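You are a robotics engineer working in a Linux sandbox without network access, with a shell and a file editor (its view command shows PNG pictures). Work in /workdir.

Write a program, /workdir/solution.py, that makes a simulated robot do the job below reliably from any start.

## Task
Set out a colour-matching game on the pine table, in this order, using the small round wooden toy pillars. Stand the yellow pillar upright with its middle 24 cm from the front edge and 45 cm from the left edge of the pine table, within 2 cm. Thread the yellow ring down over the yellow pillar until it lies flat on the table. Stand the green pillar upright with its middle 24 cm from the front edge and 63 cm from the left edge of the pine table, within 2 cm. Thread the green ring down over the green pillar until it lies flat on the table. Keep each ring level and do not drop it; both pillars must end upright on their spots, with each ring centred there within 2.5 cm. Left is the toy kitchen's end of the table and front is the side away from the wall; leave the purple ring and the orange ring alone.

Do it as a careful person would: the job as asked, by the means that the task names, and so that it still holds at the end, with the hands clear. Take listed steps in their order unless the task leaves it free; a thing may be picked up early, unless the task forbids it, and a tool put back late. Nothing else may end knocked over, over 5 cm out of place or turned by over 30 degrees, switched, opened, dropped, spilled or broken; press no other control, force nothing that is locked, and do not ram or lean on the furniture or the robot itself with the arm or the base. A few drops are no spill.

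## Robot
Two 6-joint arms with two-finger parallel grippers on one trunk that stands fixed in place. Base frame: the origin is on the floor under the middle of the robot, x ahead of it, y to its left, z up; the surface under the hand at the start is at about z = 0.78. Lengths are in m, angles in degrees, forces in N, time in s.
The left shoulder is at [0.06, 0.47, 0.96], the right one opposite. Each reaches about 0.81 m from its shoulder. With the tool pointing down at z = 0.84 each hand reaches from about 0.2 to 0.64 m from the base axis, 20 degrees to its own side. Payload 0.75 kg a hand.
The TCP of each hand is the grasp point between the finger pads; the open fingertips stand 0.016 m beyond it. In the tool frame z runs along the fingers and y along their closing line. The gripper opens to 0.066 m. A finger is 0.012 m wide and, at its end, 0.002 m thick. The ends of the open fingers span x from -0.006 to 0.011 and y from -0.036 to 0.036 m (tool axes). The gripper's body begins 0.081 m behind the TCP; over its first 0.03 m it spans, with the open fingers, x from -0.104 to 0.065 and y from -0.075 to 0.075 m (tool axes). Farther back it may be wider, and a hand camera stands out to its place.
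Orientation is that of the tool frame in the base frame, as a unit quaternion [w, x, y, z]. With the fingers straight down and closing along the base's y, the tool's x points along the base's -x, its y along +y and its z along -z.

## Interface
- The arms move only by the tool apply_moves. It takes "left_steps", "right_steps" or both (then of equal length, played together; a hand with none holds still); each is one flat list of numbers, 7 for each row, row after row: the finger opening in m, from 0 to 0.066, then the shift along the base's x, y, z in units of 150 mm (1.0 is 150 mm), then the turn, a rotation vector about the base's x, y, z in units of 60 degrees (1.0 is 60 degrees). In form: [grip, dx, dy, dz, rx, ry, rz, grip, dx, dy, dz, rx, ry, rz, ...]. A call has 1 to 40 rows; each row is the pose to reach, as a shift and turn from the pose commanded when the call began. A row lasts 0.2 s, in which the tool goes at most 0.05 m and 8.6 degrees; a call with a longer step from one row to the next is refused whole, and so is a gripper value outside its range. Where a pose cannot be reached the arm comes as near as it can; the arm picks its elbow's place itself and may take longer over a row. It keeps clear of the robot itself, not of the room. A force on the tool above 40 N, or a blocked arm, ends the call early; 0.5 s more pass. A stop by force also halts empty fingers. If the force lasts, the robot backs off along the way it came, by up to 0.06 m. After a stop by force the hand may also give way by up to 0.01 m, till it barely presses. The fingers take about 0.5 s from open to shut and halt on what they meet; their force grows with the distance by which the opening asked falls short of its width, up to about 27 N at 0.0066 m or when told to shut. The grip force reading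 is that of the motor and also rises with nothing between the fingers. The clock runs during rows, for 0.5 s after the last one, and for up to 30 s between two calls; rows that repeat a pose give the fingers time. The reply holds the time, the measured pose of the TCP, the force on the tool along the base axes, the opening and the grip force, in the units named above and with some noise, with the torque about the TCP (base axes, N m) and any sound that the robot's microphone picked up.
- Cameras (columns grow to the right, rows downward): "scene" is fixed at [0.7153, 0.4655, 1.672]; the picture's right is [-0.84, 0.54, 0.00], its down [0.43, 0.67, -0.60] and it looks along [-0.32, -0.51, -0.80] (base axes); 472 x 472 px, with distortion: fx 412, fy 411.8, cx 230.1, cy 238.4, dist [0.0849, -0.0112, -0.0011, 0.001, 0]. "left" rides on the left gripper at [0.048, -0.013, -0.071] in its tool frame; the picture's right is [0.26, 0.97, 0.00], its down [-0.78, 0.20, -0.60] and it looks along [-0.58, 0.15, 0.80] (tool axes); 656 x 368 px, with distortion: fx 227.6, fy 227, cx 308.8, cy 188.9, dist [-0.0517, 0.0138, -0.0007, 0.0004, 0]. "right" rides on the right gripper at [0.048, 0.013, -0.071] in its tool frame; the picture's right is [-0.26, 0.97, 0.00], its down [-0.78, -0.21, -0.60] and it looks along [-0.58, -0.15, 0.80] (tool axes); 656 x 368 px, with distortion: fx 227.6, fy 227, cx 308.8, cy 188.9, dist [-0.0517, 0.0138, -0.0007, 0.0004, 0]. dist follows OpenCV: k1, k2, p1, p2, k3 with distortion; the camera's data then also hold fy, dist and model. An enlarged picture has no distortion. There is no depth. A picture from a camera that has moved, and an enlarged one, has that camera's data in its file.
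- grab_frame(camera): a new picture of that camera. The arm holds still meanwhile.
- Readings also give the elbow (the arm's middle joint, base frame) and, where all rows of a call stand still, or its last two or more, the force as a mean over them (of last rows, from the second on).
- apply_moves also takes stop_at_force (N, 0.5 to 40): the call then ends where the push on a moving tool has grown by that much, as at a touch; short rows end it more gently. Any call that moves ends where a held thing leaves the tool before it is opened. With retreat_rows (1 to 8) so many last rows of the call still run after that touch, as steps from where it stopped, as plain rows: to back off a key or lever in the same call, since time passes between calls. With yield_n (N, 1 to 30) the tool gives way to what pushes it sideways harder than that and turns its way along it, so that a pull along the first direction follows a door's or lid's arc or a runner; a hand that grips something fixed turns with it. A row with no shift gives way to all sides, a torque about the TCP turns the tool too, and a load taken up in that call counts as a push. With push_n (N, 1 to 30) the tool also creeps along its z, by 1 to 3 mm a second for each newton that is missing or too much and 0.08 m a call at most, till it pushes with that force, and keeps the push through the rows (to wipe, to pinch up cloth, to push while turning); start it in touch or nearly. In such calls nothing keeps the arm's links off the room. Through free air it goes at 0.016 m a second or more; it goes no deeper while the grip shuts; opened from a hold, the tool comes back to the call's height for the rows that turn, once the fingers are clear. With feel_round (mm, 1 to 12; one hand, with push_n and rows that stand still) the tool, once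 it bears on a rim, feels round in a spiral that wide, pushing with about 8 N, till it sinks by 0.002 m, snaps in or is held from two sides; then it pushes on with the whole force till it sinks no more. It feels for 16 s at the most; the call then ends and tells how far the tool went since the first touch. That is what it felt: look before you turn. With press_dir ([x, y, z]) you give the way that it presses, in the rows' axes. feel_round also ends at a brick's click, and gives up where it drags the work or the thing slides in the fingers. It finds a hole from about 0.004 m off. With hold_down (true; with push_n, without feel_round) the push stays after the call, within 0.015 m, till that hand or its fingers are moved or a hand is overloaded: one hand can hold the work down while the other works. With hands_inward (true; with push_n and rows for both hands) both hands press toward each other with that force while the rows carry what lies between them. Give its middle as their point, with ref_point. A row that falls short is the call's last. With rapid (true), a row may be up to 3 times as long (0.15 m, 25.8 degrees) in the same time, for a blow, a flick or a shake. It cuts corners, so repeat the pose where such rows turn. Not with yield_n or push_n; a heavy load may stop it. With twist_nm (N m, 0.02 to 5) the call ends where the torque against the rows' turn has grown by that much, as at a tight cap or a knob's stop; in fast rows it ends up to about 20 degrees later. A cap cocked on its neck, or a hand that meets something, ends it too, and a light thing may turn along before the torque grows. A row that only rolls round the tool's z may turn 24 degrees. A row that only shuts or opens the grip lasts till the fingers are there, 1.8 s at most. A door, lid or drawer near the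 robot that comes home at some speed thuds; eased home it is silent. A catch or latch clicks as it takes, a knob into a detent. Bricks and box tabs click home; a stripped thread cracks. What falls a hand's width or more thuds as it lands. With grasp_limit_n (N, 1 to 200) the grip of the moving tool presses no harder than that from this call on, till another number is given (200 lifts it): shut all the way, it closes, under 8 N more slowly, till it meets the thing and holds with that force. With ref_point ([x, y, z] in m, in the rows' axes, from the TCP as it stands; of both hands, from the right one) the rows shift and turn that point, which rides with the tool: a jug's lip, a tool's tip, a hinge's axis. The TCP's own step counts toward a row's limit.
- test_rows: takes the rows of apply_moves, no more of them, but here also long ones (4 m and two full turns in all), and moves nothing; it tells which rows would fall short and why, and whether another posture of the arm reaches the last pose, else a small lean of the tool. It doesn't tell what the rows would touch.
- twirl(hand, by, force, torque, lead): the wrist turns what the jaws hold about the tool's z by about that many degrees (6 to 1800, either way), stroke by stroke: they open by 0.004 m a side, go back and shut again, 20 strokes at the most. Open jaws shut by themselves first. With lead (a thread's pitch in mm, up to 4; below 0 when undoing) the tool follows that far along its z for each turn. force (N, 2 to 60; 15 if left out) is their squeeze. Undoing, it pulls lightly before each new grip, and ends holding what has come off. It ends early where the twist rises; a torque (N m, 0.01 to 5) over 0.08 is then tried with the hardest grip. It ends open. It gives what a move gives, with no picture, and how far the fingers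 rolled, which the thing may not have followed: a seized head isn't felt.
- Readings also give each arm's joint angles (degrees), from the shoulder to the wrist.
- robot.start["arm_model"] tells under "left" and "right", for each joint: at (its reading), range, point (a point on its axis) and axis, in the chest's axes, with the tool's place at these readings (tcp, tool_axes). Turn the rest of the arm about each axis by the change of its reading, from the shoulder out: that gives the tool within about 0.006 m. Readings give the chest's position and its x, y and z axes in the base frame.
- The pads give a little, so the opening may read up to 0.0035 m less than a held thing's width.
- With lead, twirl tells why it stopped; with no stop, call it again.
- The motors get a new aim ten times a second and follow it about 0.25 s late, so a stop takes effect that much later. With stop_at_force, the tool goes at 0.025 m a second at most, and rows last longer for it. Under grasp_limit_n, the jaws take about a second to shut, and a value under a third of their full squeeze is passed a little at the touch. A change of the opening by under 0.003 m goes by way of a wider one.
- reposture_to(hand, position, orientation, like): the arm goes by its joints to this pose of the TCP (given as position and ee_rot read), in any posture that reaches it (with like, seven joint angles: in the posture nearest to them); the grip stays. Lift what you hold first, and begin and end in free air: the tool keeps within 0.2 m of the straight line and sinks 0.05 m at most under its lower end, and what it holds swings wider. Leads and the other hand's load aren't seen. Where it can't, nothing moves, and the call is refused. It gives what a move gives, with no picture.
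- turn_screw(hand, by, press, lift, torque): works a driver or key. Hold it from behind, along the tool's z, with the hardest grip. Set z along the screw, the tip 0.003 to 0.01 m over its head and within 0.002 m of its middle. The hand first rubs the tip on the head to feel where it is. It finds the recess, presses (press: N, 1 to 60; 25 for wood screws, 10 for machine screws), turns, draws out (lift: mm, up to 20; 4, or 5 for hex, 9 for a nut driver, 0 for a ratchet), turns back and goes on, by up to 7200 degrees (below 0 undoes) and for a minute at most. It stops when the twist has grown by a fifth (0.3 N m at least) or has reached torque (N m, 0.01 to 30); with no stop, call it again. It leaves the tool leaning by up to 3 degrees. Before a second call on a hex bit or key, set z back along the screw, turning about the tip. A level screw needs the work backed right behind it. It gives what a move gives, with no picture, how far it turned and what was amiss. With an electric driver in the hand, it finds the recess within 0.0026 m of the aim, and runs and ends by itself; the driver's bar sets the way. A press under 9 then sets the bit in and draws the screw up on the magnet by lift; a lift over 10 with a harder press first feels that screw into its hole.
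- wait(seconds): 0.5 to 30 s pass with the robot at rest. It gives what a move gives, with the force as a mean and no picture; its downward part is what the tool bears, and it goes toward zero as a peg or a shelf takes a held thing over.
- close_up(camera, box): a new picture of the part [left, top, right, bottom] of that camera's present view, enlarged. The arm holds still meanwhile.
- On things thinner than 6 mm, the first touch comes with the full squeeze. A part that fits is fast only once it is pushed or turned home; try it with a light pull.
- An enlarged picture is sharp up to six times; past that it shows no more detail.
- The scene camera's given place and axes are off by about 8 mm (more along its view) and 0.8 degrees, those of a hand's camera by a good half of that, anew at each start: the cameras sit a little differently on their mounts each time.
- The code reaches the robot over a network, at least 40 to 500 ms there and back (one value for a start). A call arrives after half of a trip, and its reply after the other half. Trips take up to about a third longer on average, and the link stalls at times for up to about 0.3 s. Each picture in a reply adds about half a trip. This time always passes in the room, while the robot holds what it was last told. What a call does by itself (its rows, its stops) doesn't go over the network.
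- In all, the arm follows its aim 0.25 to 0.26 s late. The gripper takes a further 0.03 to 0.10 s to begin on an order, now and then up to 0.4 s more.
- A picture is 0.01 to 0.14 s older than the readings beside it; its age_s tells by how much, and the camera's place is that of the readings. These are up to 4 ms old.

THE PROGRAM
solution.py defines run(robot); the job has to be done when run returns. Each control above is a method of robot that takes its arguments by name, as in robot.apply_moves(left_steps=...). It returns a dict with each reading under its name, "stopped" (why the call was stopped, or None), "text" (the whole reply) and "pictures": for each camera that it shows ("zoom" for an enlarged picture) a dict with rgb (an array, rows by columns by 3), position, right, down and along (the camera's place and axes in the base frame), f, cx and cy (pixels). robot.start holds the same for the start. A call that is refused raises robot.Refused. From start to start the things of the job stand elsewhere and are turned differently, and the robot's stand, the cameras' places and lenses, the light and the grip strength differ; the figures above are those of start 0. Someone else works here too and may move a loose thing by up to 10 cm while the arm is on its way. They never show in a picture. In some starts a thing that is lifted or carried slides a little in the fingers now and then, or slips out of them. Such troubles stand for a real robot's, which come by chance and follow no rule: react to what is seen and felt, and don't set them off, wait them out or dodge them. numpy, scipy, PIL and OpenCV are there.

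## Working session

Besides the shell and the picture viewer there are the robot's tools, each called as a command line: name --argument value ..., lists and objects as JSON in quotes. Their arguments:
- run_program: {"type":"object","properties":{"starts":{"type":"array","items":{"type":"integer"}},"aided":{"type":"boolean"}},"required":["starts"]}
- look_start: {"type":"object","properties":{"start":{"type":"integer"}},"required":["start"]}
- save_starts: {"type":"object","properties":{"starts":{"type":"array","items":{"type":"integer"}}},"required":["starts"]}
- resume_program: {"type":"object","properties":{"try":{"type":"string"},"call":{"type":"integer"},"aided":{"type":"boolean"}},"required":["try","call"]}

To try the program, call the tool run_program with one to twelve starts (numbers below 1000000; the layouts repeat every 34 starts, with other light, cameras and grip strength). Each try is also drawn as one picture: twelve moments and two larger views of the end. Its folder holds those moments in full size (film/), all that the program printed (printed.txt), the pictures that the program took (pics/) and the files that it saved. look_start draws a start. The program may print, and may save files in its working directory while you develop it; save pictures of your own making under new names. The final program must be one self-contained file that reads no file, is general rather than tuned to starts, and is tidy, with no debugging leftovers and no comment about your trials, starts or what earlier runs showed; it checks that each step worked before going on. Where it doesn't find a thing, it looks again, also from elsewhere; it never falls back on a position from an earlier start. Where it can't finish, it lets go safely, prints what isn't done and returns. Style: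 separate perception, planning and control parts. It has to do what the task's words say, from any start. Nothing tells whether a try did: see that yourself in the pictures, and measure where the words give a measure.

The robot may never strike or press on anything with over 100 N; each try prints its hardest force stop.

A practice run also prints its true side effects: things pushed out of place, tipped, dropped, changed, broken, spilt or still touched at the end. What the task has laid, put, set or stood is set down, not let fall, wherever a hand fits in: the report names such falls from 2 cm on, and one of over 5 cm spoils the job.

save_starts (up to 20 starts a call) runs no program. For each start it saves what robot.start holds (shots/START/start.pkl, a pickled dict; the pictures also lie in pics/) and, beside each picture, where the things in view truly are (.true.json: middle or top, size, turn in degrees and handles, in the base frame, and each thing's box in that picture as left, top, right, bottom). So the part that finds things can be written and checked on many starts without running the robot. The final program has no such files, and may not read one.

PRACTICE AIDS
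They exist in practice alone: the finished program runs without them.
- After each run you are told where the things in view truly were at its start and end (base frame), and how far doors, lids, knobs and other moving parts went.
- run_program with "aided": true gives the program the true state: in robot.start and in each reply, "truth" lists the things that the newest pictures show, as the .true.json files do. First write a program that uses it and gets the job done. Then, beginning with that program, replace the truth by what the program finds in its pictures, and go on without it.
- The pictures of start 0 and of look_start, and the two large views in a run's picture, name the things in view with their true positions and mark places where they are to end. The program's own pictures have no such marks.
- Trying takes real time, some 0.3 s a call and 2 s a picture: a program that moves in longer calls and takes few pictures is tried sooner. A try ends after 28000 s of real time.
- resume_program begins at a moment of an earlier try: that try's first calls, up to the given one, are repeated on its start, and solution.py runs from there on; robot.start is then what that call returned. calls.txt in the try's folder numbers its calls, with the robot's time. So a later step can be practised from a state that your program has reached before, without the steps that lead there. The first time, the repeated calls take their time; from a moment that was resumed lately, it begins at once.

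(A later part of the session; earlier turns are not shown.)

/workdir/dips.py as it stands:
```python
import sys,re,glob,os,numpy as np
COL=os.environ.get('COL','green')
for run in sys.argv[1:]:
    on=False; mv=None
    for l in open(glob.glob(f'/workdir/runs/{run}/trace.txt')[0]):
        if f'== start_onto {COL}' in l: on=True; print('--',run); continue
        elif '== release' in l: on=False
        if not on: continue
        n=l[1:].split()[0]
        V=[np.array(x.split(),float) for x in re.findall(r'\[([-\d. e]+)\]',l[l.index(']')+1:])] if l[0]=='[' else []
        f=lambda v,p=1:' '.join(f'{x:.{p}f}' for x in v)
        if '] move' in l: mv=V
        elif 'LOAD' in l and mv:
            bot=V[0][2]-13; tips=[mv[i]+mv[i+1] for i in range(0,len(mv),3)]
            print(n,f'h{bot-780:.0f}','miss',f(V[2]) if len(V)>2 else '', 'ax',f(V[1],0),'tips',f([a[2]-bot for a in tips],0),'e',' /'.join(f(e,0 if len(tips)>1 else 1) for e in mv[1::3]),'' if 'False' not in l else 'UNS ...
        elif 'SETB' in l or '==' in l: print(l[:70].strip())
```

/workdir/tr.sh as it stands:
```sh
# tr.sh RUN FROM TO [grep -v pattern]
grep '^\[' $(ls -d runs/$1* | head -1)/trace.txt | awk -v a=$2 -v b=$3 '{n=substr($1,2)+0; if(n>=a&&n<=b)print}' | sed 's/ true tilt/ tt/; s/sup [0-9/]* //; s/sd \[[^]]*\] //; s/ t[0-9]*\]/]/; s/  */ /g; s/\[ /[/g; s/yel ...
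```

View /workdir/view/m.png

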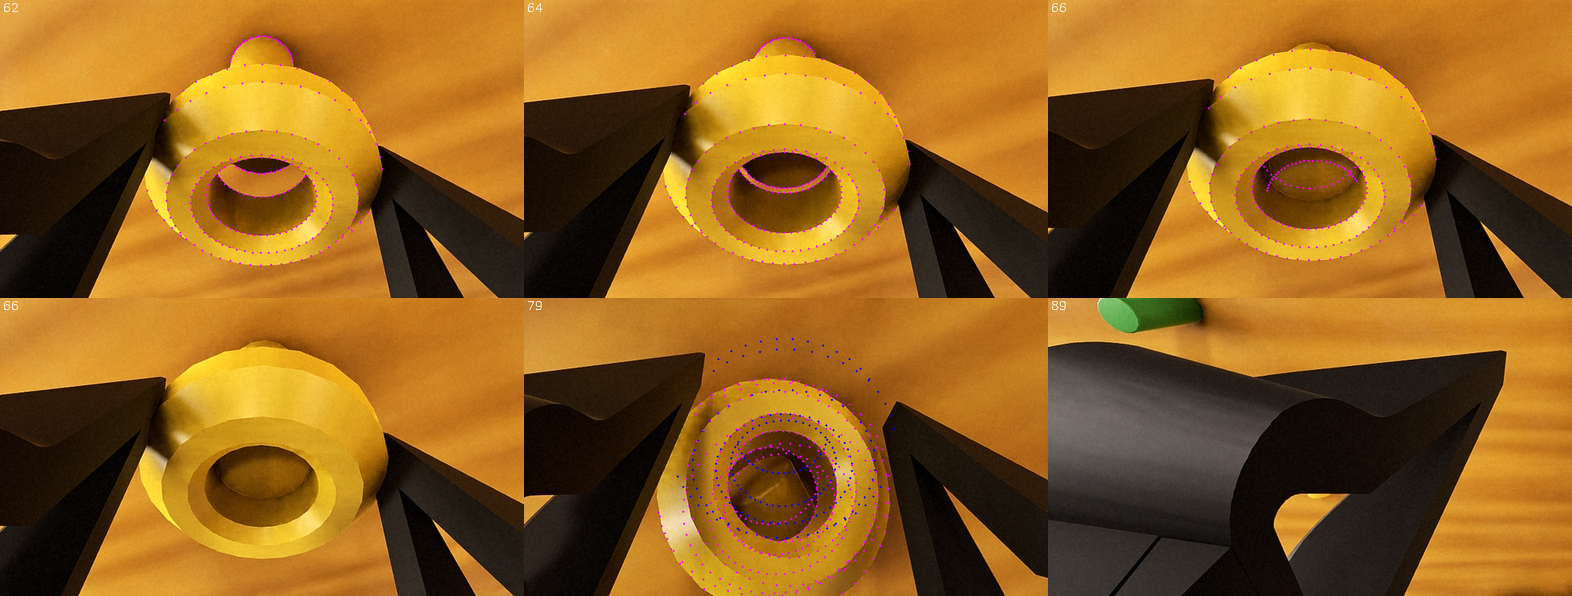

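```bash
cd /workdir; COL=yellow python3 dips.py 033_start{14,2,7,19} | grep -v '^[0-9]* h[0-4]\|^[0-9]* h[0-9] ';  python3 dips.py 033_start{14,16,2,7,19}; sh tr.sh 033_start2 96 116 'edge'
```

```text
-- 033_start14
48 h75 miss  ax -0 -0 tips 5 e 0.1 -0.5 0.8 
50 h71 miss -1.9 0.9 10.8 ax 0 -0 tips 6 e 0.2 0.2 -0.6 
52 h64 miss -1.2 -0.0 3.5 ax 0 -0 tips 5 e -0.4 0.1 -0.5 
54 h59 miss -0.1 -0.8 -1.2 ax -0 0 tips 5 e 0.7 -0.6 2.3 
56 h58 miss 0.8 -1.3 -1.9 ax -0 0 tips 6 e 1.7 -1.1 4.7 
58 h62 miss 0.5 -0.8 1.5 ax -0 -0 tips 5 e 0.0 -0.5 -2.1 
60 h54 miss 0.2 -0.5 -5.8 ax 0 -0 tips 6 e -0.1 -0.3 -0.1 
62 h50 miss 1.8 -1.0 -10.3 ax -0 -0 tips 5 e 1.0 -0.2 -0.0 
[62 t82] == lower
-- 033_start2
52 h75 miss  ax -0 -0 tips 6 e 0.9 0.4 0.9 
54 h72 miss -1.4 -0.1 12.1 ax -0 -0 tips 6 e 0.1 1.4 0.3 
56 h64 miss -0.6 -0.6 3.7 ax -0 -0 tips 7 e -0.4 -0.6 0.0 
58 h59 miss 0.6 -1.0 -0.8 ax -0 -0 tips 6 e 1.2 -0.8 2.8 
60 h63 miss -0.6 0.7 2.6 ax 0 -0 tips 6 e -0.6 0.6 -1.1 
62 h65 miss 0.3 0.0 5.2 ax -0 -0 tips 6 e 0.4 0.2 1.5 
64 h56 miss 0.5 -0.2 -4.2 ax 0 0 tips 7 e 0.4 -0.1 -0.0 
66 h50 miss 0.6 -0.4 -9.6 ax 0 0 tips 7 e 0.7 -0.4 -0.3 
[66 t96] == lower
-- 033_start7
61 h76 miss  ax -0 0 tips 6 e -0.1 -0.7 1.7 
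63 h72 miss -1.1 -0.2 12.4 ax 0 0 tips 6 e 0.6 1.4 -0.6 
65 h64 miss 0.9 -0.5 4.1 ax -0 0 tips 6 e 1.2 0.6 -0.2 
67 h60 miss 0.8 -0.8 -0.4 ax -0 0 tips 6 e 1.1 0.4 2.9 
69 h66 miss -0.1 -1.4 5.5 ax -0 0 tips 6 e 0.3 -0.8 1.3 
71 h64 miss -0.6 -0.6 3.7 ax 0 0 tips 7 e -0.0 0.3 -0.4 
73 h60 miss 0.4 -1.3 -0.5 ax -0 0 tips 6 e 1.1 -0.4 2.8 
75 h66 miss 1.7 -1.0 6.2 ax -0 0 tips 6 e 1.9 -0.2 1.8 
77 h64 miss 0.2 -1.5 4.1 ax -0 0 tips 6 e 0.7 -0.4 -0.1 
79 h64 miss -0.7 -0.7 4.4 ax 0 -0 tips 6 e -0.4 0.3 0.2 
81 h58 miss 1.1 -1.3 -1.9 ax 0 -0 tips 7 e 1.9 -0.5 2.2 
83 h54 miss 1.5 -1.2 -6.4 ax -0 0 tips 6 e 1.3 -0.4 0.4 
[83 t110] == lower
-- 033_start19
52 h74 miss  ax -0 -0 tips 6 e -0.9 -0.1 0.7 
54 h73 miss -1.7 0.8 12.6 ax 0 -0 tips 7 e 0.8 -0.0 2.5 
56 h63 miss -0.3 0.9 2.7 ax 0 -0 tips 5 e 0.1 0.8 -1.3 
58 h58 miss 0.7 -0.8 -1.6 ax -0 0 tips 6 e 0.7 -0.8 2.6 UNSEEN
60 h58 miss 1.3 -2.1 -1.6 ax -1 1 tips 6 e 1.5 -2.3 5.4 UNSEEN
62 h63 miss 0.7 -0.7 2.6 ax -0 0 tips 6 e 1.0 -0.4 -0.3 
64 h59 miss 2.0 -1.3 -0.8 ax -0 0 tips 5 e 1.9 -1.0 3.4 
66 h66 miss 1.9 -1.8 6.4 ax -0 0 tips 6 e 1.9 -1.7 3.0 
68 h64 miss 0.2 0.1 4.2 ax -0 0 tips 6 e 0.3 0.4 0.9 
70 h57 miss 0.2 -0.0 -2.8 ax 0 0 tips 6 e 0.2 0.2 1.4 
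72 h52 miss 0.3 -0.3 -8.4 ax 0 0 tips 6 e 0.4 -0.2 -0.1 
[72 t110] == lower
-- 033_start14
110 h79 miss  ax 6 -11 tips 22 3 e 2 -4 13 /0 -1 -3 
113 h75 miss 2.9 -1.9 15.2 ax 4 -6 tips 18 6 e 2 -3 7 /1 -2 -1 
116 h67 miss 2.3 -2.1 7.0 ax -1 5 tips 10 13 e 2 -0 -2 /2 0 6 
119 h63 miss 1.0 -0.4 3.5 ax -4 7 tips 8 15 e 1 1 -6 /-0 2 5 
122 h62 miss 0.9 0.6 2.4 ax -3 6 tips 9 14 e 1 2 -6 /-0 2 3 
125 h61 miss -1.8 -0.2 0.9 ax -0 2 tips 12 12 e -1 0 -5 /-2 1 -2 
128 h60 miss 1.9 1.3 0.1 ax -2 1 tips 11 11 e 2 2 2 /2 2 5 UNSEEN
131 h68 miss 1.2 -0.3 7.5 ax -1 1 tips 11 12 e 2 -0 2 /1 1 5 
134 h64 miss -0.4 0.4 3.7 ax 1 -2 tips 14 9 e 1 -0 1 /-0 0 -2 
137 h57 miss -0.7 -0.7 -3.3 ax 0 -0 tips 13 10 e 0 -0 0 /-1 0 -0 
140 h51 miss -0.5 -0.2 -8.9 ax 1 -1 tips 13 10 e 1 -0 -0 /-1 1 -1 
[140 t178] == lower
143 h34 miss  ax 1 -2 tips 14 9 e 1 -1 2 /0 -0 -0 
146 h16 miss  ax 1 -2 tips 13 10 e 1 -0 1 /0 0 -1 
149 h5 miss  ax 1 -1 tips 13 10 e 0 -1 0 /-1 -0 -1 
-- 033_start16
125 h75 miss  ax -1 2 tips 10 14 e 2 0 1 /2 1 3 
128 h73 miss -0.2 0.7 12.7 ax 1 -0 tips 12 12 e 0 0 2 /-0 0 0 
131 h60 miss -0.5 -0.3 -0.4 ax -1 3 tips 10 14 e -1 1 -6 /-1 0 -2 
134 h60 miss 1.1 -0.5 -0.3 ax -2 4 tips 9 14 e 1 1 0 /2 2 5 
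137 h68 miss 1.3 1.9 7.9 ax 3 -5 tips 15 8 e 2 -1 7 /2 -0 0 
140 h63 miss 1.9 -2.4 3.2 ax -2 5 tips 10 15 e 1 -1 -2 /1 -1 2 
143 h64 miss 1.3 -0.3 4.5 ax -1 4 tips 10 14 e 0 0 -2 /2 0 3 
146 h64 miss -1.2 -0.2 4.2 ax 2 -2 tips 14 10 e -0 -1 2 /-0 -1 -1 
149 h60 miss 0.6 -0.8 0.3 ax 1 -0 tips 13 11 e 1 -0 4 /2 1 3 
152 h70 miss 1.7 -0.8 10.2 ax 3 -9 tips 16 5 e 3 -4 10 /3 -2 -0 
155 h64 miss 1.5 -2.0 3.9 ax -1 2 tips 10 12 e 1 -1 -0 /2 -0 1 
158 h63 miss -0.1 0.1 3.2 ax -2 4 tips 9 13 e -1 1 -4 /0 1 1 
161 h65 miss 0.6 -0.5 5.0 ax 0 -1 tips 12 11 e 0 -1 1 /1 -1 0 
164 h60 miss 1.6 0.0 0.1 ax 1 -0 tips 13 10 e 2 -0 4 /2 0 2 
167 h66 miss -0.7 -0.5 5.7 ax 0 1 tips 11 11 e -0 -0 0 /-0 0 1 
170 h54 miss -0.3 -0.3 -6.1 ax -0 1 tips 12 11 e -0 -0 -2 /0 0 -2 
[170 t256] == lower
173 h35 miss  ax -0 1 tips 11 12 e -0 1 -1 /0 1 -0 
176 h16 miss  ax 0 0 tips 12 11 e -1 0 0 /-0 0 -1 
179 h6 miss  ax -1 1 tips 11 12 e -0 0 0 /0 1 1 
-- 033_start2
168 h76 miss  ax -0 3 tips 9 12 e 1 -0 1 /1 0 3 
171 h74 miss 1.8 -0.5 14.5 ax -0 1 tips 10 12 e 0 -0 2 /1 0 3 
174 h64 miss 1.6 0.8 3.8 ax 0 -2 tips 12 10 e 1 0 1 /2 1 -1 
177 h64 miss -0.4 -0.5 3.9 ax 0 3 tips 9 13 e -1 -0 -1 /0 0 2 
180 h57 miss 0.9 0.2 -2.8 ax -0 2 tips 10 12 e 0 -0 -0 /1 1 2 
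183 h52 miss 0.8 0.1 -7.5 ax 0 1 tips 10 12 e 0 0 -0 /1 0 1 
[183 t276] == lower
186 h34 miss  ax 0 3 tips 11 13 e 0 0 -0 /1 1 1 
189 h18 miss  ax -0 1 tips 10 12 e 0 1 0 /2 0 3 
192 h5 miss  ax 0 0 tips 11 12 e -0 0 -0 /0 1 0 
-- 033_start7
155 h75 miss  ax 0 -1 tips 13 10 e 0 -2 2 /-0 -0 0 
158 h73 miss 3.4 -0.3 13.5 ax 0 -2 tips 13 9 e 4 0 2 /2 -2 -0 
161 h64 miss 2.6 -0.1 4.4 ax 0 -2 tips 13 10 e 4 1 1 /2 -0 -0 
164 h64 miss 0.5 -0.3 3.6 ax 1 -0 tips 12 10 e 2 1 -1 /0 0 -0 
167 h57 miss 1.1 -0.1 -2.7 ax 0 -1 tips 13 10 e 2 1 1 /1 -0 0 
170 h53 miss 1.2 -0.3 -6.5 ax 0 -3 tips 14 9 e 3 -0 2 /1 -0 -0 
[170 t232] == lower
173 h37 miss  ax 0 0 tips 12 11 e 2 0 1 /0 -1 1 
176 h20 miss  ax 0 -1 tips 13 10 e 2 1 1 /1 0 1 
179 h6 miss  ax 0 -2 tips 13 10 e 3 1 2 /1 0 1 
-- 033_start19
147 h75 miss  ax -1 1 tips 9 12 e 2 -1 0 /-0 -1 1 
150 h73 miss 1.1 -0.2 13.4 ax -1 2 tips 8 13 e 2 -1 -0 /1 0 3 
153 h64 miss 0.4 -1.0 4.3 ax 1 -1 tips 10 10 e 1 -1 1 /0 -0 -0 
156 h60 miss 1.0 -1.0 -0.2 ax 1 -2 tips 11 10 e 2 -2 5 /1 -1 2 
159 h66 miss 1.6 -0.9 6.0 ax 2 -4 tips 11 8 e 3 -2 4 /2 -1 -1 
162 h65 miss 1.3 -2.3 5.1 ax -0 0 tips 11 11 e 2 -2 2 /2 -2 1 
165 h63 miss 0.4 -0.1 3.3 ax 0 1 tips 9 11 e 1 0 -2 /1 0 -1 
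168 h57 miss 0.4 -0.1 -3.4 ax -0 1 tips 9 12 e 1 0 -0 /1 1 1 
171 h51 miss 0.3 0.2 -8.8 ax -0 2 tips 9 12 e 0 0 -1 /0 1 1 
[171 t262] == lower
174 h34 miss  ax -1 4 tips 7 14 e -0 2 -2 /-1 3 3 
177 h17 miss  ax -0 1 tips 9 12 e 1 0 0 /-0 0 2 
180 h5 miss  ax -0 -0 tips 10 11 e 0 -0 1 /-0 -0 1 
[96] move r [476.5 -19.3 833.8] e [-0.5 0.5 2.1] r 0.1 w 53.6 F [18 17 -6]
[97] move r [464.5 -30.5 870. ] e [-0.1 0.5 0.2] r 0.1 w 53.6 F [17 18 -4]
[98] see gpillar [483.3 -12.3 811.1] ax [-0.2 -0.1] hue 1.00 sh 0.79 d [0.3 0.7 1.1] err [2. 2. 1.] tt 0
[98] == stage gring green pillar
[98] == take gring
[99] move l [300. 399.4 1000. ] e [-0.4 -0.2 0.3] r 0.3 w 66.0 F [-10 1 -6] | r [482.7 -154.9 870. ] e [-2.6 1.1 -0.3] r 0.1 w 48.5 F [16 13 -4]
[100] see gring [474.4 -119.1 791.7] ax [-0.2 0.4] hue 1.00 sh 0.71 d [-0.1 -1.7 -1.3] err [2. 1. -1.] tt 0
[101] move r [492. -145.8 821. ] e [0.1 -1.7 -0.6] r 0.3 w 48.5 F [-14 -11 3]
[102] MISS gring
[103] search right gring
[103] SETBACK the gring is not where it was
[103] == let_go
[105] move l [300. 399.1 1000.9] e [0.3 -0.1 0.1] r 0.2 w 66.0 F [5 -1 2] | r [483.3 -156.7 870. ] e [0.6 0.9 -0.5] r 0.3 w 48.5 F [16 12 -4]
[107] == survey
[108] move l [279. 423.3 1074.2] e [2. 0.2 -0.4] r 0.4 w 66.0 F [-10 2 -9] | r [277.6 -153.9 1078.8] e [-0.2 -0.5 -4.1] r 0.5 w 65.5 F [3 1 -9]
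[110] see gpillar [486.4 -6.1 804. ] ax [1.6 0.1] hue 1.00 sh 0.82 d [3.4 5.9 -6. ] err [5. 8. -6.] tt 0
[111] MISS yring
[112] MISS yring
[112] search left yring
[112] search right yring
[113] MISS gring
[113] search left gring
[113] search right gring
[113] see gring [539.9 -83.5 794.7] ax [0.7 -0.2] hue 1.00 sh 0.54 d wide err [1. 3. 2.] tt 0
[114] see gring [540.3 -84.1 792.7] ax [0.4 -0.1] hue 1.00 sh 0.66 d [0.4 -0.5 -2. ] err [1. 3. -0.] tt 0
[114] put gring
[114] see gring [549.1 -88.9 789.5] ax [-0.1 0.4] hue 0.75 sh 0.44 d [8.4 -5. -3.5] err [10. -2. -3.] tt 0
[114] see gring [540.4 -83.7 795.3] ax [0.7 -0.1] hue 1.00 sh 0.54 d [-0.7 0.4 2.3] err [1. 3. 2.] tt 0
[115] MISS ypillar
[116] MISS ypillar
[116] search left ypillar
[116] see ypillar [671.3 525.1 795.7] ax [3.7 57.2] hue 0.81 sh 0.47 d wide err [190. 365. -14.] tt 0
[116] search right ypillar
```

```bash
cd /workdir && wc -l src/*.py && cat src/p0_head.py && cat src/p5_job.py
```

```text
   82 src/p0_head.py
  410 src/p1_perception.py
  193 src/p2_estimation.py
  239 src/p3_planning.py
  319 src/p4_control.py
  480 src/p5_job.py
 1723 total
"""Colour-matching game: stand two pillars on their spots and thread a ring over each.

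The file has five parts: perception (pictures to poses), estimation (a Kalman filter over the
arms' unread joint errors, the table's corner and the toys), planning (grips and routes),
control (moves that allow for the joints' friction) and the job itself.
Lengths are in metres and angles in degrees. A hand's pose is that of the point between its
fingertips, with the tool's axes.
"""
from collections import Counter, namedtuple
from contextlib import suppress
from itertools import islice

import cv2
import numpy as np
from scipy.spatial.transform import Rotation

UP = np.array([0.0, 0.0, 1.0])
TABLE_Z = 0.78
FROM_FRONT = 0.24
FROM_LEFT = {"yellow": 0.45, "green": 0.63}
TIP = np.array([0.0, 0.0, 0.016])  # the fingertips' middle, seen from the TCP
OPEN = 0.066
BORE = 0.016  # radius of a ring's hole

Pose = namedtuple("Pose", "p R")
Place = namedtuple("Place", "centre axis")


class Setback(Exception):
    """A step did not work; the hands let go and the step is tried afresh."""


class NoGrip(Setback):
    """No hand can take a toy from where it is to where it is wanted."""


class Stopped(Setback):
    """The robot has ended a move early."""


def norm(v):
    return np.linalg.norm(v, axis=-1)


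def unit(v):
    return v / np.maximum(norm(v), 1e-12)[..., None]


def flat(v):
    return v * [1.0, 1.0, 0.0]


def turn(rotvec):
    return Rotation.from_rotvec(rotvec).as_matrix()


def rotvec_of(R):
    return Rotation.from_matrix(R).as_rotvec()


def angle(a, b):
    return np.degrees(np.arctan2(norm(np.cross(a, b)), a @ b))


def aligning(a, b):
    """The least rotation that takes direction a to direction b."""
    return turn(unit(np.cross(a, b)) * np.radians(angle(a, b)))


def heading(degrees):
    return np.array([np.cos(np.radians(degrees)), np.sin(np.radians(degrees)), 0.0])


def bearing(v):
    return np.degrees(np.arctan2(v[1], v[0]))


def nearest_rotation(columns):
    u, _, vt = np.linalg.svd(np.array(columns, float).T)
    return u @ vt


# ---------------------------------------------------------------------------------------------
# Looking
# ---------------------------------------------------------------------------------------------

class Scout:
    """Points the hands' cameras and feeds what they show into the world."""

    # Where the left and the right camera look from: (x, left y, right y, the hand's lean).
    LOOKOUTS = [(0.245, 0.42, -0.15, -8), (0.27, 0.36, -0.11, 2), (0.31, 0.30, -0.15, 12),
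                (0.24, 0.47, -0.28, -3), (0.245, 0.30, -0.10, -8), (0.33, 0.46, -0.25, 6)]

    def __init__(self, toys, world, planner, rig):
        self.toys, self.world, self.planner, self.rig = toys, world, planner, rig
        self.may_lie = set()  # pillars that may have fallen over

    def covers(self, toy, place, eye):
        """The fingers and the other toys that hide part of a toy at this place."""
        others = [(other, self.world.place(other)) for other in self.world.axis]
        others += [(Fingers(arm.width), arm.pose) for arm in self.rig.arms.values()]
        others += [(self.rig.load.toy, self.rig.load.place)] if self.rig.load else []
        outline = toy.outline(place.centre[None], place.axis, eye)[0][0]
        return [(other, at) for other, at in others if other is not toy and other.hides(at, outline, eye, 0.002).any()]

    def is_plausible(self, toy, found):
        """Whether a toy found in a new place is within the play area, and is not a part of another."""
        for other in self.world.axis.keys() - {toy}:
            distance = norm(flat(self.world.place(other).centre - found.centre))
            if other.colour == toy.colour and 0.01 < distance < other.radius + toy.radius - 0.006:
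                return False
        return found.centre[0] < 0.66

    def close_view(self, arm, *places):
        points = [toy.outline(at.centre[None], at.axis, arm.camera().p)[0][0] for toy, at in places]
        return arm.view(arm.box_round(np.concatenate(points), 0.012))

    def sight(self, view, toy, place):
        return find_toy(view, toy, [place], NEAR, self.covers(toy, place, view.pose.p))

    def recognise(self, arm, view, toy, may_have_moved=False):
        """Measure a toy in a view; True if it is on the table where it was."""
        view.pose = arm.camera()
        found = toy in self.world.axis and self.sight(view, toy, self.world.place(toy))
        return bool(found) and self.world.see_toy(arm.camera, toy, found, may_have_moved)

    def recognise_all(self, arm, view):
        return {toy for toy in self.toys if self.recognise(arm, view, toy)}

    def confirm(self, arm, toy):
        """Measure a toy in an enlarged picture; True if it is about where it was."""
        return (toy in self.world.axis and arm.looks_at(self.world.place(toy).centre)
                and self.recognise(arm, self.close_view(arm, (toy, self.world.place(toy))), toy, True))

    def search(self, arm, view, toy):
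        """Look for a toy all over a view; True if it is found and an enlarged picture bears that out."""
        view.pose = arm.camera()
        middle = flat(view.pose.p) + heading(0) * 0.1
        for axes in ([UP], [heading(yaw) for yaw in range(0, 180, 15) if toy in self.may_lie]):
            found = find_toy(view, toy, [Place(middle + UP * (TABLE_Z + toy.resting_height(axis)), axis)
                                         for axis in axes], 0.36)
            if found and self.is_plausible(toy, found):
                place = Place(found.centre, found.axis)
                found = self.sight(self.close_view(arm, (toy, place)), toy, place)
                if found and found.hue > 0.7 and found.sharp > 0.45 and self.world.see_toy(arm.camera, toy, found, True):
                    return True
        return False

    def inspect(self, arms, toy):
        """Measure a toy closely, and search for it if it has gone."""
        if not (any([self.confirm(arm, toy) for arm in arms])
                or any(self.search(arm, arm.view(), toy) for arm in arms)):
            raise Setback(f"the {toy.name} is not where it was")

    def measure_table(self, arm, view, lean):
        for name, wanted in (("front", lean < 0), ("left", arm.side == "left")):
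            view.pose, (_, outward) = arm.camera(), self.world.table()
            origin = flat(view.pose.p) + UP * TABLE_Z + outward[name] * 0.08 * (name == "left")
            points = find_table_edge(view, origin, outward[name], arm.is_clear) if wanted else None
            if points is not None:
                self.world.see_edge(arm.camera, name, points)
        view.pose = arm.camera()
        self.planner.map_clutter(view, arm.is_clear)

    def survey(self, least=1):
        """Look over the table from above, from several places if need be, for its edges and the toys."""
        missing, arms = set(self.toys), self.rig.arms.values()
        for count, (x, left, right, lean) in enumerate(self.LOOKOUTS, 1):
            goals = {}
            for arm, y, back in zip(arms, (left, right), (165, 195)):
                R = leaning(lean, heading(back))
                goals[arm] = Pose(np.array([x, y, TABLE_Z + 0.39]) + R @ (TIP - arm.mount.p), R)
                arm.opening = OPEN
            self.rig.travel(goals)
            for arm in arms:
                if not arm.calibrated:
                    arm.calibrate()
            views = {arm: arm.view() for arm in arms if arm.calibrated}
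            for arm, view in views.items():
                missing -= self.recognise_all(arm, view)
            for toy in filter(missing.__contains__, self.toys):
                if (any(self.confirm(arm, toy) for arm in views)
                        or any(self.search(arm, view, toy) for arm, view in views.items())):
                    missing.remove(toy)
                    for arm, view in views.items():
                        self.recognise(arm, view, toy)
            for arm, view in views.items():
                self.measure_table(arm, view, lean)
            if count >= least and not missing and len(views) == 2 and min(self.world.edge_votes.values()) >= 2:
                return
        for toy in missing:
            self.world.forget(toy)

    def sight_load(self, view):
        """The held toy in a view: where it was, or else swung on the fingertips."""
        load, fits = self.rig.load, []
        covers = self.covers(load.toy, load.place, view.pose.p)
        for swing in (0, 12, -12, 24, -24):
            fits += filter(None, [find_toy(view, load.toy, [load.swung(swing)], 0.009, covers, loose=True)])
            if fits and fits[-1].sharp > 0.55:
                break
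        return max(fits, key=lambda fit: fit.sharp, default=None)

    def check_load(self, target=None):
        """Measure how the held toy sits, and with it the toy that it is going to; True if both are seen."""
        load, seen, covariance, target_seen = self.rig.load, [], 0, target is None
        if not load.is_held():
            raise Setback(f"the {load.toy.name} has slipped out")
        for arm in load.arms:
            view = self.close_view(arm, (load.toy, load.place),
                                   *([(target, self.world.place(target))] if target else []))
            found = self.sight_load(view)
            if found:
                seen.append(self.world.anchored(arm.camera, found))
                covariance = covariance + found.covariance
                load.note(found)
            if len(seen) == 2:
                self.world.see_twice(*seen, covariance)
            target_seen |= bool(target) and self.recognise(arm, view, target, True)
        if seen:
            centre, axis = np.split(np.mean([located(self.world.x) for located in seen], 0), 2)
            load.note(Place(centre, unit(axis)))
        return bool(seen) and target_seen


# ---------------------------------------------------------------------------------------------
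# The job
# ---------------------------------------------------------------------------------------------

class Job:
    MIDDLE = np.array([0.33, 0.0, TABLE_Z])  # where both hands reach well

    def __init__(self, robot):
        self.pillars = {colour: Toy(colour, "pillar", 0.01475, 0.06) for colour in FROM_LEFT}
        self.rings = {"yellow": Toy("yellow", "ring", 0.0348, 0.026),
                      "green": Toy("green", "ring", 0.0487, 0.026)}
        self.toys = [*self.rings.values(), *self.pillars.values()]
        self.world = World({side: Chain(robot.start, side) for side in ("left", "right")}, self.toys)
        self.planner = Planner(self.world)
        self.rig = Rig(robot, self.world)
        self.arms = self.rig.arms
        self.scout = Scout(self.toys, self.world, self.planner, self.rig)

    # Taking and leaving

    @staticmethod
    def rest_pose(arm):
        return Pose(np.array([0.30, 0.85 * arm.chain.shoulder[1], TABLE_Z + 0.22]), leaning(0, heading(180)))

    def line_up(self, toy, plan):
        """Bring open hands to a toy, looking again at each stage; return their options.

        plan gives one option for each hand that is to hold the toy.
        """
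        planned = None
        for _ in range(10):
            centre = self.world.place(toy).centre
            if planned is None or norm(centre - planned) > 0.012:
                options, planned = {self.arms[option.side]: option for option in plan()}, centre
                if not options:
                    raise NoGrip(f"no hand can move the {toy.name}")
                heights = [2 * (centre[2] - TABLE_Z) + 0.015, 0.0]
                for arm, option in options.items():
                    arm.opening = option.grip.opening
                self.rig.travel({arm: backed_off(options[arm].pose) if arm in options else self.rest_pose(arm)
                                 for arm in self.arms.values()})
                if not any([toy in self.scout.recognise_all(arm, arm.view()) for arm in options]):
                    self.scout.inspect(options, toy)
                continue
            goals = {arm: shifted(option.pose, centre - planned) for arm, option in options.items()}
            if max(miss(arm.pose, goal) for arm, goal in goals.items()) < 0.0018:
                return options
            height = heights.pop(0) if heights else 0.0
            self.rig.settle({arm: backed_off(goal, height) for arm, goal in goals.items()},
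                            0.003 if height else 0.0013)
            self.scout.inspect(options, toy)
        raise Setback(f"could not line up with the {toy.name}")

    def take(self, toy, plan):
        grips = {arm: option.grip for arm, option in self.line_up(toy, plan).items()}
        (arm, grip), (centre, axis) = next(iter(grips.items())), self.world.place(toy)
        if grip.nudge:
            self.rig.move({arm: [shifted(arm.pose, -unit(flat(arm.pose.R[:, 0])) * grip.nudge)] for arm in grips},
                          0.004, learn=False)
        self.world.forget(toy)
        place = Place(centre, axis * -np.sign(axis @ arm.pose.R[:, 2]))
        self.rig.load = Load(toy, grips, place)
        if len(grips) == 2:
            for force in (5, 8.5):
                self.rig.squeeze(force)
        else:
            for force in (6, 200):
                self.rig.fingers(arm, 0.0, grasp_limit_n=force)
        self.rig.load = Load(toy, grips, place)
        if not grip.widths[0] < arm.width < grip.widths[1]:
            raise Setback(f"the fingers have no good hold on the {toy.name}")
        self.rig.shift_load(self.rig.load.place.centre, LOW_LIFT, 0.006, upright=False)
        if not self.scout.check_load():
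            raise Setback(f"the {toy.name} is not seen in the hand")

    def carry(self, spot, last_lift=LOW_LIFT, short=0.0):
        """Take the held toy upright to a spot, or to just short of it, no higher than need be."""
        load = self.rig.load
        toy, rise = load.toy, UP * (TABLE_Z + load.toy.half)
        start, end, hands = flat(load.place.centre) + rise, flat(spot) + rise, load.poses_for(np.zeros(3))
        turned = dict(hands)
        if len(hands) == 1:
            (arm, grip), = load.grips.items()
            option = self.planner.best_yaw(arm.side, grip._replace(pose=hands[arm]), end, toy, lift=last_lift)
            if option is None:
                raise Setback(f"there is no room to set the {toy.name} down")
            turned[arm] = shifted(option.pose, -end)
        end = end + unit(start - end) * min(short, norm(start - end))
        routes = {arm: [shifted(hands[arm], start), shifted(turned[arm], end)] for arm in hands}
        lift = self.planner.carrying_height(toy, start, end, [(arm.width, *routes[arm]) for arm in hands])
        self.rig.move_load({arm: [shifted(pose, UP * lift) for pose in routes[arm]] for arm in hands},
                           0.02 / len(hands))

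    def lower(self, spot, upright=True):
        """Lower the held toy on a spot by steps, till it rests or the fingertips are at the table."""
        load = self.rig.load
        for _ in range(12):
            before = load.lift
            lift = max(0.005, before - 0.018) if before > 0.009 else -0.003
            self.rig.shift_load(spot, lift, 0.004, upright, learn=lift > 0.006)
            if load.lift < 0.001 or load.headroom < 0.002:
                return
            if load.lift > before - 0.002:
                break
            if lift > 0:
                self.scout.check_load()
        if load.lift > 0.005:
            raise Setback(f"the {load.toy.name} does not come down")

    def release(self):
        """Let go of the toy where it is, and draw the hands back."""
        load, self.rig.load = self.rig.load, None
        axis = load.place.axis
        self.world.put(load.toy, load.place._replace(axis=UP if abs(axis[2]) > 0.7 else unit(flat(axis))))
        if len(load.arms) == 2:
            self.rig.squeeze(0)
        else:
            self.rig.fingers(load.arms[0], load.grips[load.arms[0]].opening)
        for share in (0.4, 1.0):
            self.rig.move({arm: [between(arm.pose, backed_off(arm.pose), share)] for arm in load.arms}, 0.02)
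        return load.arms

    def move_toy(self, toy, spot):
        """Take a toy in one hand and stand it on a spot; spot() gives the newest estimate of that."""
        self.take(toy, lambda: self.planner.pick(toy, plain_grips(toy, self.world.axis[toy]), spot()))
        self.carry(spot())
        self.rig.shift_load(spot(), max(0.01, self.rig.load.lift - 0.004))
        self.lower(spot())
        self.scout.inspect(self.release(), toy)

    def move_aside(self, toy, near):
        """Move a toy to a free spot, clear of where the pillars are to stand; False if it cannot be."""
        avoid = [(self.world.spot(colour), toy.radius + 0.07) for colour in FROM_LEFT]
        avoid.append((self.world.place(toy).centre, 0.04))
        for spot in islice(self.planner.free_spots(toy, flat(near) + UP * TABLE_Z, avoid), 8):
            if self.planner.pick(toy, plain_grips(toy, self.world.axis[toy]), spot):
                self.move_toy(toy, lambda: spot)
                return True
        return False

    def make_way(self, toy):
        """Bring a toy that no hand can deliver to where both reach, or else move its neighbour off."""
        centre = self.world.place(toy).centre
        neighbours = [other for other in self.world.axis
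                      if other is not toy and self.distance(other, centre) < 0.1 and not self.is_done(other.colour)]
        if not (self.move_aside(toy, self.MIDDLE) or any(self.move_aside(other, centre) for other in neighbours)):
            raise Setback(f"no hand can get at the {toy.name}")

    # Threading

    def stage(self, ring, pillar):
        """Bring a ring that is too wide for one hand to where two hands can take it."""
        beside = self.world.place(pillar).centre - heading(0) * (ring.radius + pillar.radius + 0.025)
        for spot in islice(self.planner.free_spots(ring, flat(beside) + UP * TABLE_Z), 8):
            if (self.planner.two_handed(ring, pillar, spot + UP * ring.half)
                    and self.planner.pick(ring, plain_grips(ring, UP), spot)):
                return self.move_toy(ring, lambda: spot)
        raise NoGrip(f"there is no room for both hands at the {ring.name}")

    def start_onto(self, pillar):
        """Hover with the held ring over a pillar, and dip it until the pillar is in its hole.

        The hole is hardly wider than the arm is precise. So the dips are shallow, and a ring that
        meets the pillar's top is lifted and aimed afresh. Where it met the top also tells by how
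        much the cameras misjudge the distance along their line of sight.
        """
        load, top = self.rig.load, 2 * pillar.half
        self.rig.shift_load(load.place.centre, HIGH_LIFT)
        self.scout.check_load()
        gap, unseen, hovers, misjudged = 0.012, 0, 0, np.zeros(3)
        for _ in range(70):
            self.rig.shift_load(self.world.place(pillar).centre + misjudged, top + gap + misjudged[2],
                                0.012 if gap > 0.01 else 0.003, learn=gap > 0)
            unseen = 0 if self.scout.check_load(pillar) else unseen + 1
            if unseen > 4 or not self.stands(pillar.colour):
                raise Setback(f"the {pillar.name} is not seen on its spot")
            centre, axis = load.place
            off = self.distance(pillar, centre - axis * load.toy.half - misjudged)
            depth, tilt = top - load.lift + misjudged[2], angle(axis, UP)
            if depth > 0.005 and off < 0.003 and tilt < 9:
                return
            hovers = hovers + 1 if gap > 0 else 0
            if hovers:
                if load.creep > 0.009:
                    raise Setback(f"the {load.toy.name} has crept in the fingers")
                is_aimed = not unseen and off < 0.0006 + 0.0003 * hovers and depth > -0.008 and tilt < 3.5
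                gap = -0.0035 if is_aimed else 0.004
            elif depth > -gap - 0.0025:
                gap = -depth - 0.005 if off < 0.002 and tilt < 9 else 0.004
            else:
                sight = sum(unit(centre - arm.camera().p) for arm in load.arms)
                misjudged += 0.7 * np.clip(depth - 0.0005, -0.002, 0.002) * sight / -sight[2]
                gap = 0.004
        raise Setback(f"the {load.toy.name} would not go over its pillar")

    def thread(self, colour):
        ring, pillar = self.rings[colour], self.pillars[colour]
        spot = flat(self.world.place(pillar).centre) + UP * TABLE_Z

        def one_handed():
            return self.planner.pick(ring, [chord_grip(ring, lean) for lean in (7, 12)], spot, HIGH_LIFT)

        def two_handed():
            return self.planner.two_handed(ring, pillar, self.world.place(ring).centre)

        is_wide = 2 * ring.radius > OPEN + 0.01
        if is_wide and not two_handed():
            self.stage(ring, pillar)
        self.take(ring, two_handed if is_wide else one_handed)
        self.carry(spot, HIGH_LIFT, short=ring.radius + pillar.radius + 0.025)
        self.start_onto(pillar)
        self.lower(self.world.place(pillar).centre)
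        arms = self.release()
        if not all([any([self.scout.confirm(arm, toy) for arm in arms]) for toy in (ring, pillar)]):
            raise Setback(f"the {ring.name} is not seen round its pillar")

    def slide_pair(self, colour):
        """Draw a pillar to its spot, and with it the ring that lies round it."""
        ring, pillar, spot = self.rings[colour], self.pillars[colour], self.world.spot(colour)
        grips = [waist_grip(pillar, lean, 0.01) for lean in (10, 20)]
        self.take(pillar, lambda: self.planner.pick(pillar, grips, self.world.place(pillar).centre - UP * pillar.half))
        self.world.put(ring, Place(spot, UP))
        self.rig.shift_load(spot, 0.01, 0.006, learn=False)
        self.lower(spot)
        self.scout.inspect(self.release(), pillar)

    # Keeping track

    def distance(self, toy, point):
        return norm(flat(self.world.place(toy).centre - point))

    def stands(self, colour, tolerance=0.012):
        pillar = self.pillars[colour]
        return (pillar in self.world.axis and self.world.axis[pillar][2] > 0.7
                and self.distance(pillar, self.world.spot(colour)) < tolerance)

    def is_threaded(self, colour):
        ring, pillar = self.rings[colour], self.pillars[colour]
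        return (ring in self.world.axis and pillar in self.world.axis
                and self.distance(ring, self.world.place(pillar).centre) < 0.02)

    def is_done(self, colour):
        return self.is_threaded(colour) and self.stands(colour, 0.016)

    def blocker(self, colour):
        """A toy that has to be moved before this colour's pillar and ring can go on their spot."""
        ring, pillar = self.rings[colour], self.pillars[colour]
        for toy in self.world.axis.keys() - {pillar}:
            room = toy.radius + (pillar.radius + 0.004 if toy is ring else ring.radius + 0.012)
            if self.distance(toy, self.world.spot(colour)) < room:
                return toy
        return None

    def advance(self, colour):
        """Do the next thing that this colour needs."""
        ring, pillar = self.rings[colour], self.pillars[colour]
        stands, blocker = self.stands(colour), self.blocker(colour)
        toy = ring if stands else pillar
        if toy not in self.world.axis:
            raise Setback(f"the {toy.name} is not found")
        try:
            if self.is_threaded(colour):
                self.slide_pair(colour)
            elif blocker:
                toy = blocker
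                if not self.move_aside(toy, self.world.place(toy).centre):
                    raise NoGrip(f"the {toy.name} is in the way")
            elif stands:
                self.thread(colour)
            else:
                self.move_toy(pillar, lambda: self.world.spot(colour))
        except NoGrip:
            self.make_way(toy)

    def set_down_nearby(self):
        """Set the held toy down: where it is if there is room, or else on the nearest free spot."""
        load = self.rig.load
        toy, spot = load.toy, flat(load.place.centre) + UP * TABLE_Z
        is_engaged = any(self.distance(other, spot) < 0.005 and load.lift < 2 * other.half - 0.003
                         for other in self.world.axis)
        if not is_engaged and clearance(spot[None], self.planner.toys(toy)) < toy.radius + 0.004:
            lift = load.lift + 0.008
            self.rig.shift_load(spot, lift, upright=False)
            spot = next(self.planner.free_spots(toy, spot - heading(0) * 0.05), spot)
            self.rig.shift_load(spot, lift, upright=False)
        self.lower(spot, upright=load.place.axis[2] > 0.7)

    def let_go(self):
        """After a setback: set down what is still held, and lift the open hands clear."""
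        self.rig.pause()
        self.scout.may_lie = set(self.pillars.values())
        with suppress(Setback):
            if self.rig.load and self.rig.load.is_held():
                self.set_down_nearby()
        with suppress(Setback):
            if self.rig.load:
                self.release()
        with suppress(Setback):
            self.rig.move({arm: [backed_off(arm.pose)] for arm in self.arms.values()}, 0.02, learn=False)

    def attempt(self, lookouts):
        """Survey the table and do what is left, in the order of the steps; True if nothing was."""
        for arm in self.arms.values():
            arm.anchor()
        self.scout.survey(lookouts)
        if min(self.world.edge_votes.values()) == 0:
            raise Setback("the table's edges are not found")
        for steps in range(12):
            colour = next((colour for colour in FROM_LEFT if not self.is_done(colour)), None)
            if colour is None:
                return steps == 0
            self.advance(colour)
        return False

    def run(self):
        setbacks = Counter()
        for count in range(14):
            try:
                if self.attempt(1 if count else 3):
                    break
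            except Setback as setback:
                print(f"Setback: {setback}.")
                self.let_go()
                setbacks[str(setback)] += 1
                if max(setbacks.values()) > 3:
                    break
        with suppress(Setback):
            self.rig.travel({arm: self.rest_pose(arm) for arm in self.arms.values()})
        for colour in FROM_LEFT:
            if not self.stands(colour, 0.016):
                print(f"Not done: the {colour} pillar is not seen upright on its spot.")
            if not self.is_threaded(colour):
                print(f"Not done: the {colour} ring is not seen lying round its pillar.")


def run(robot):
    Job(robot).run()
```

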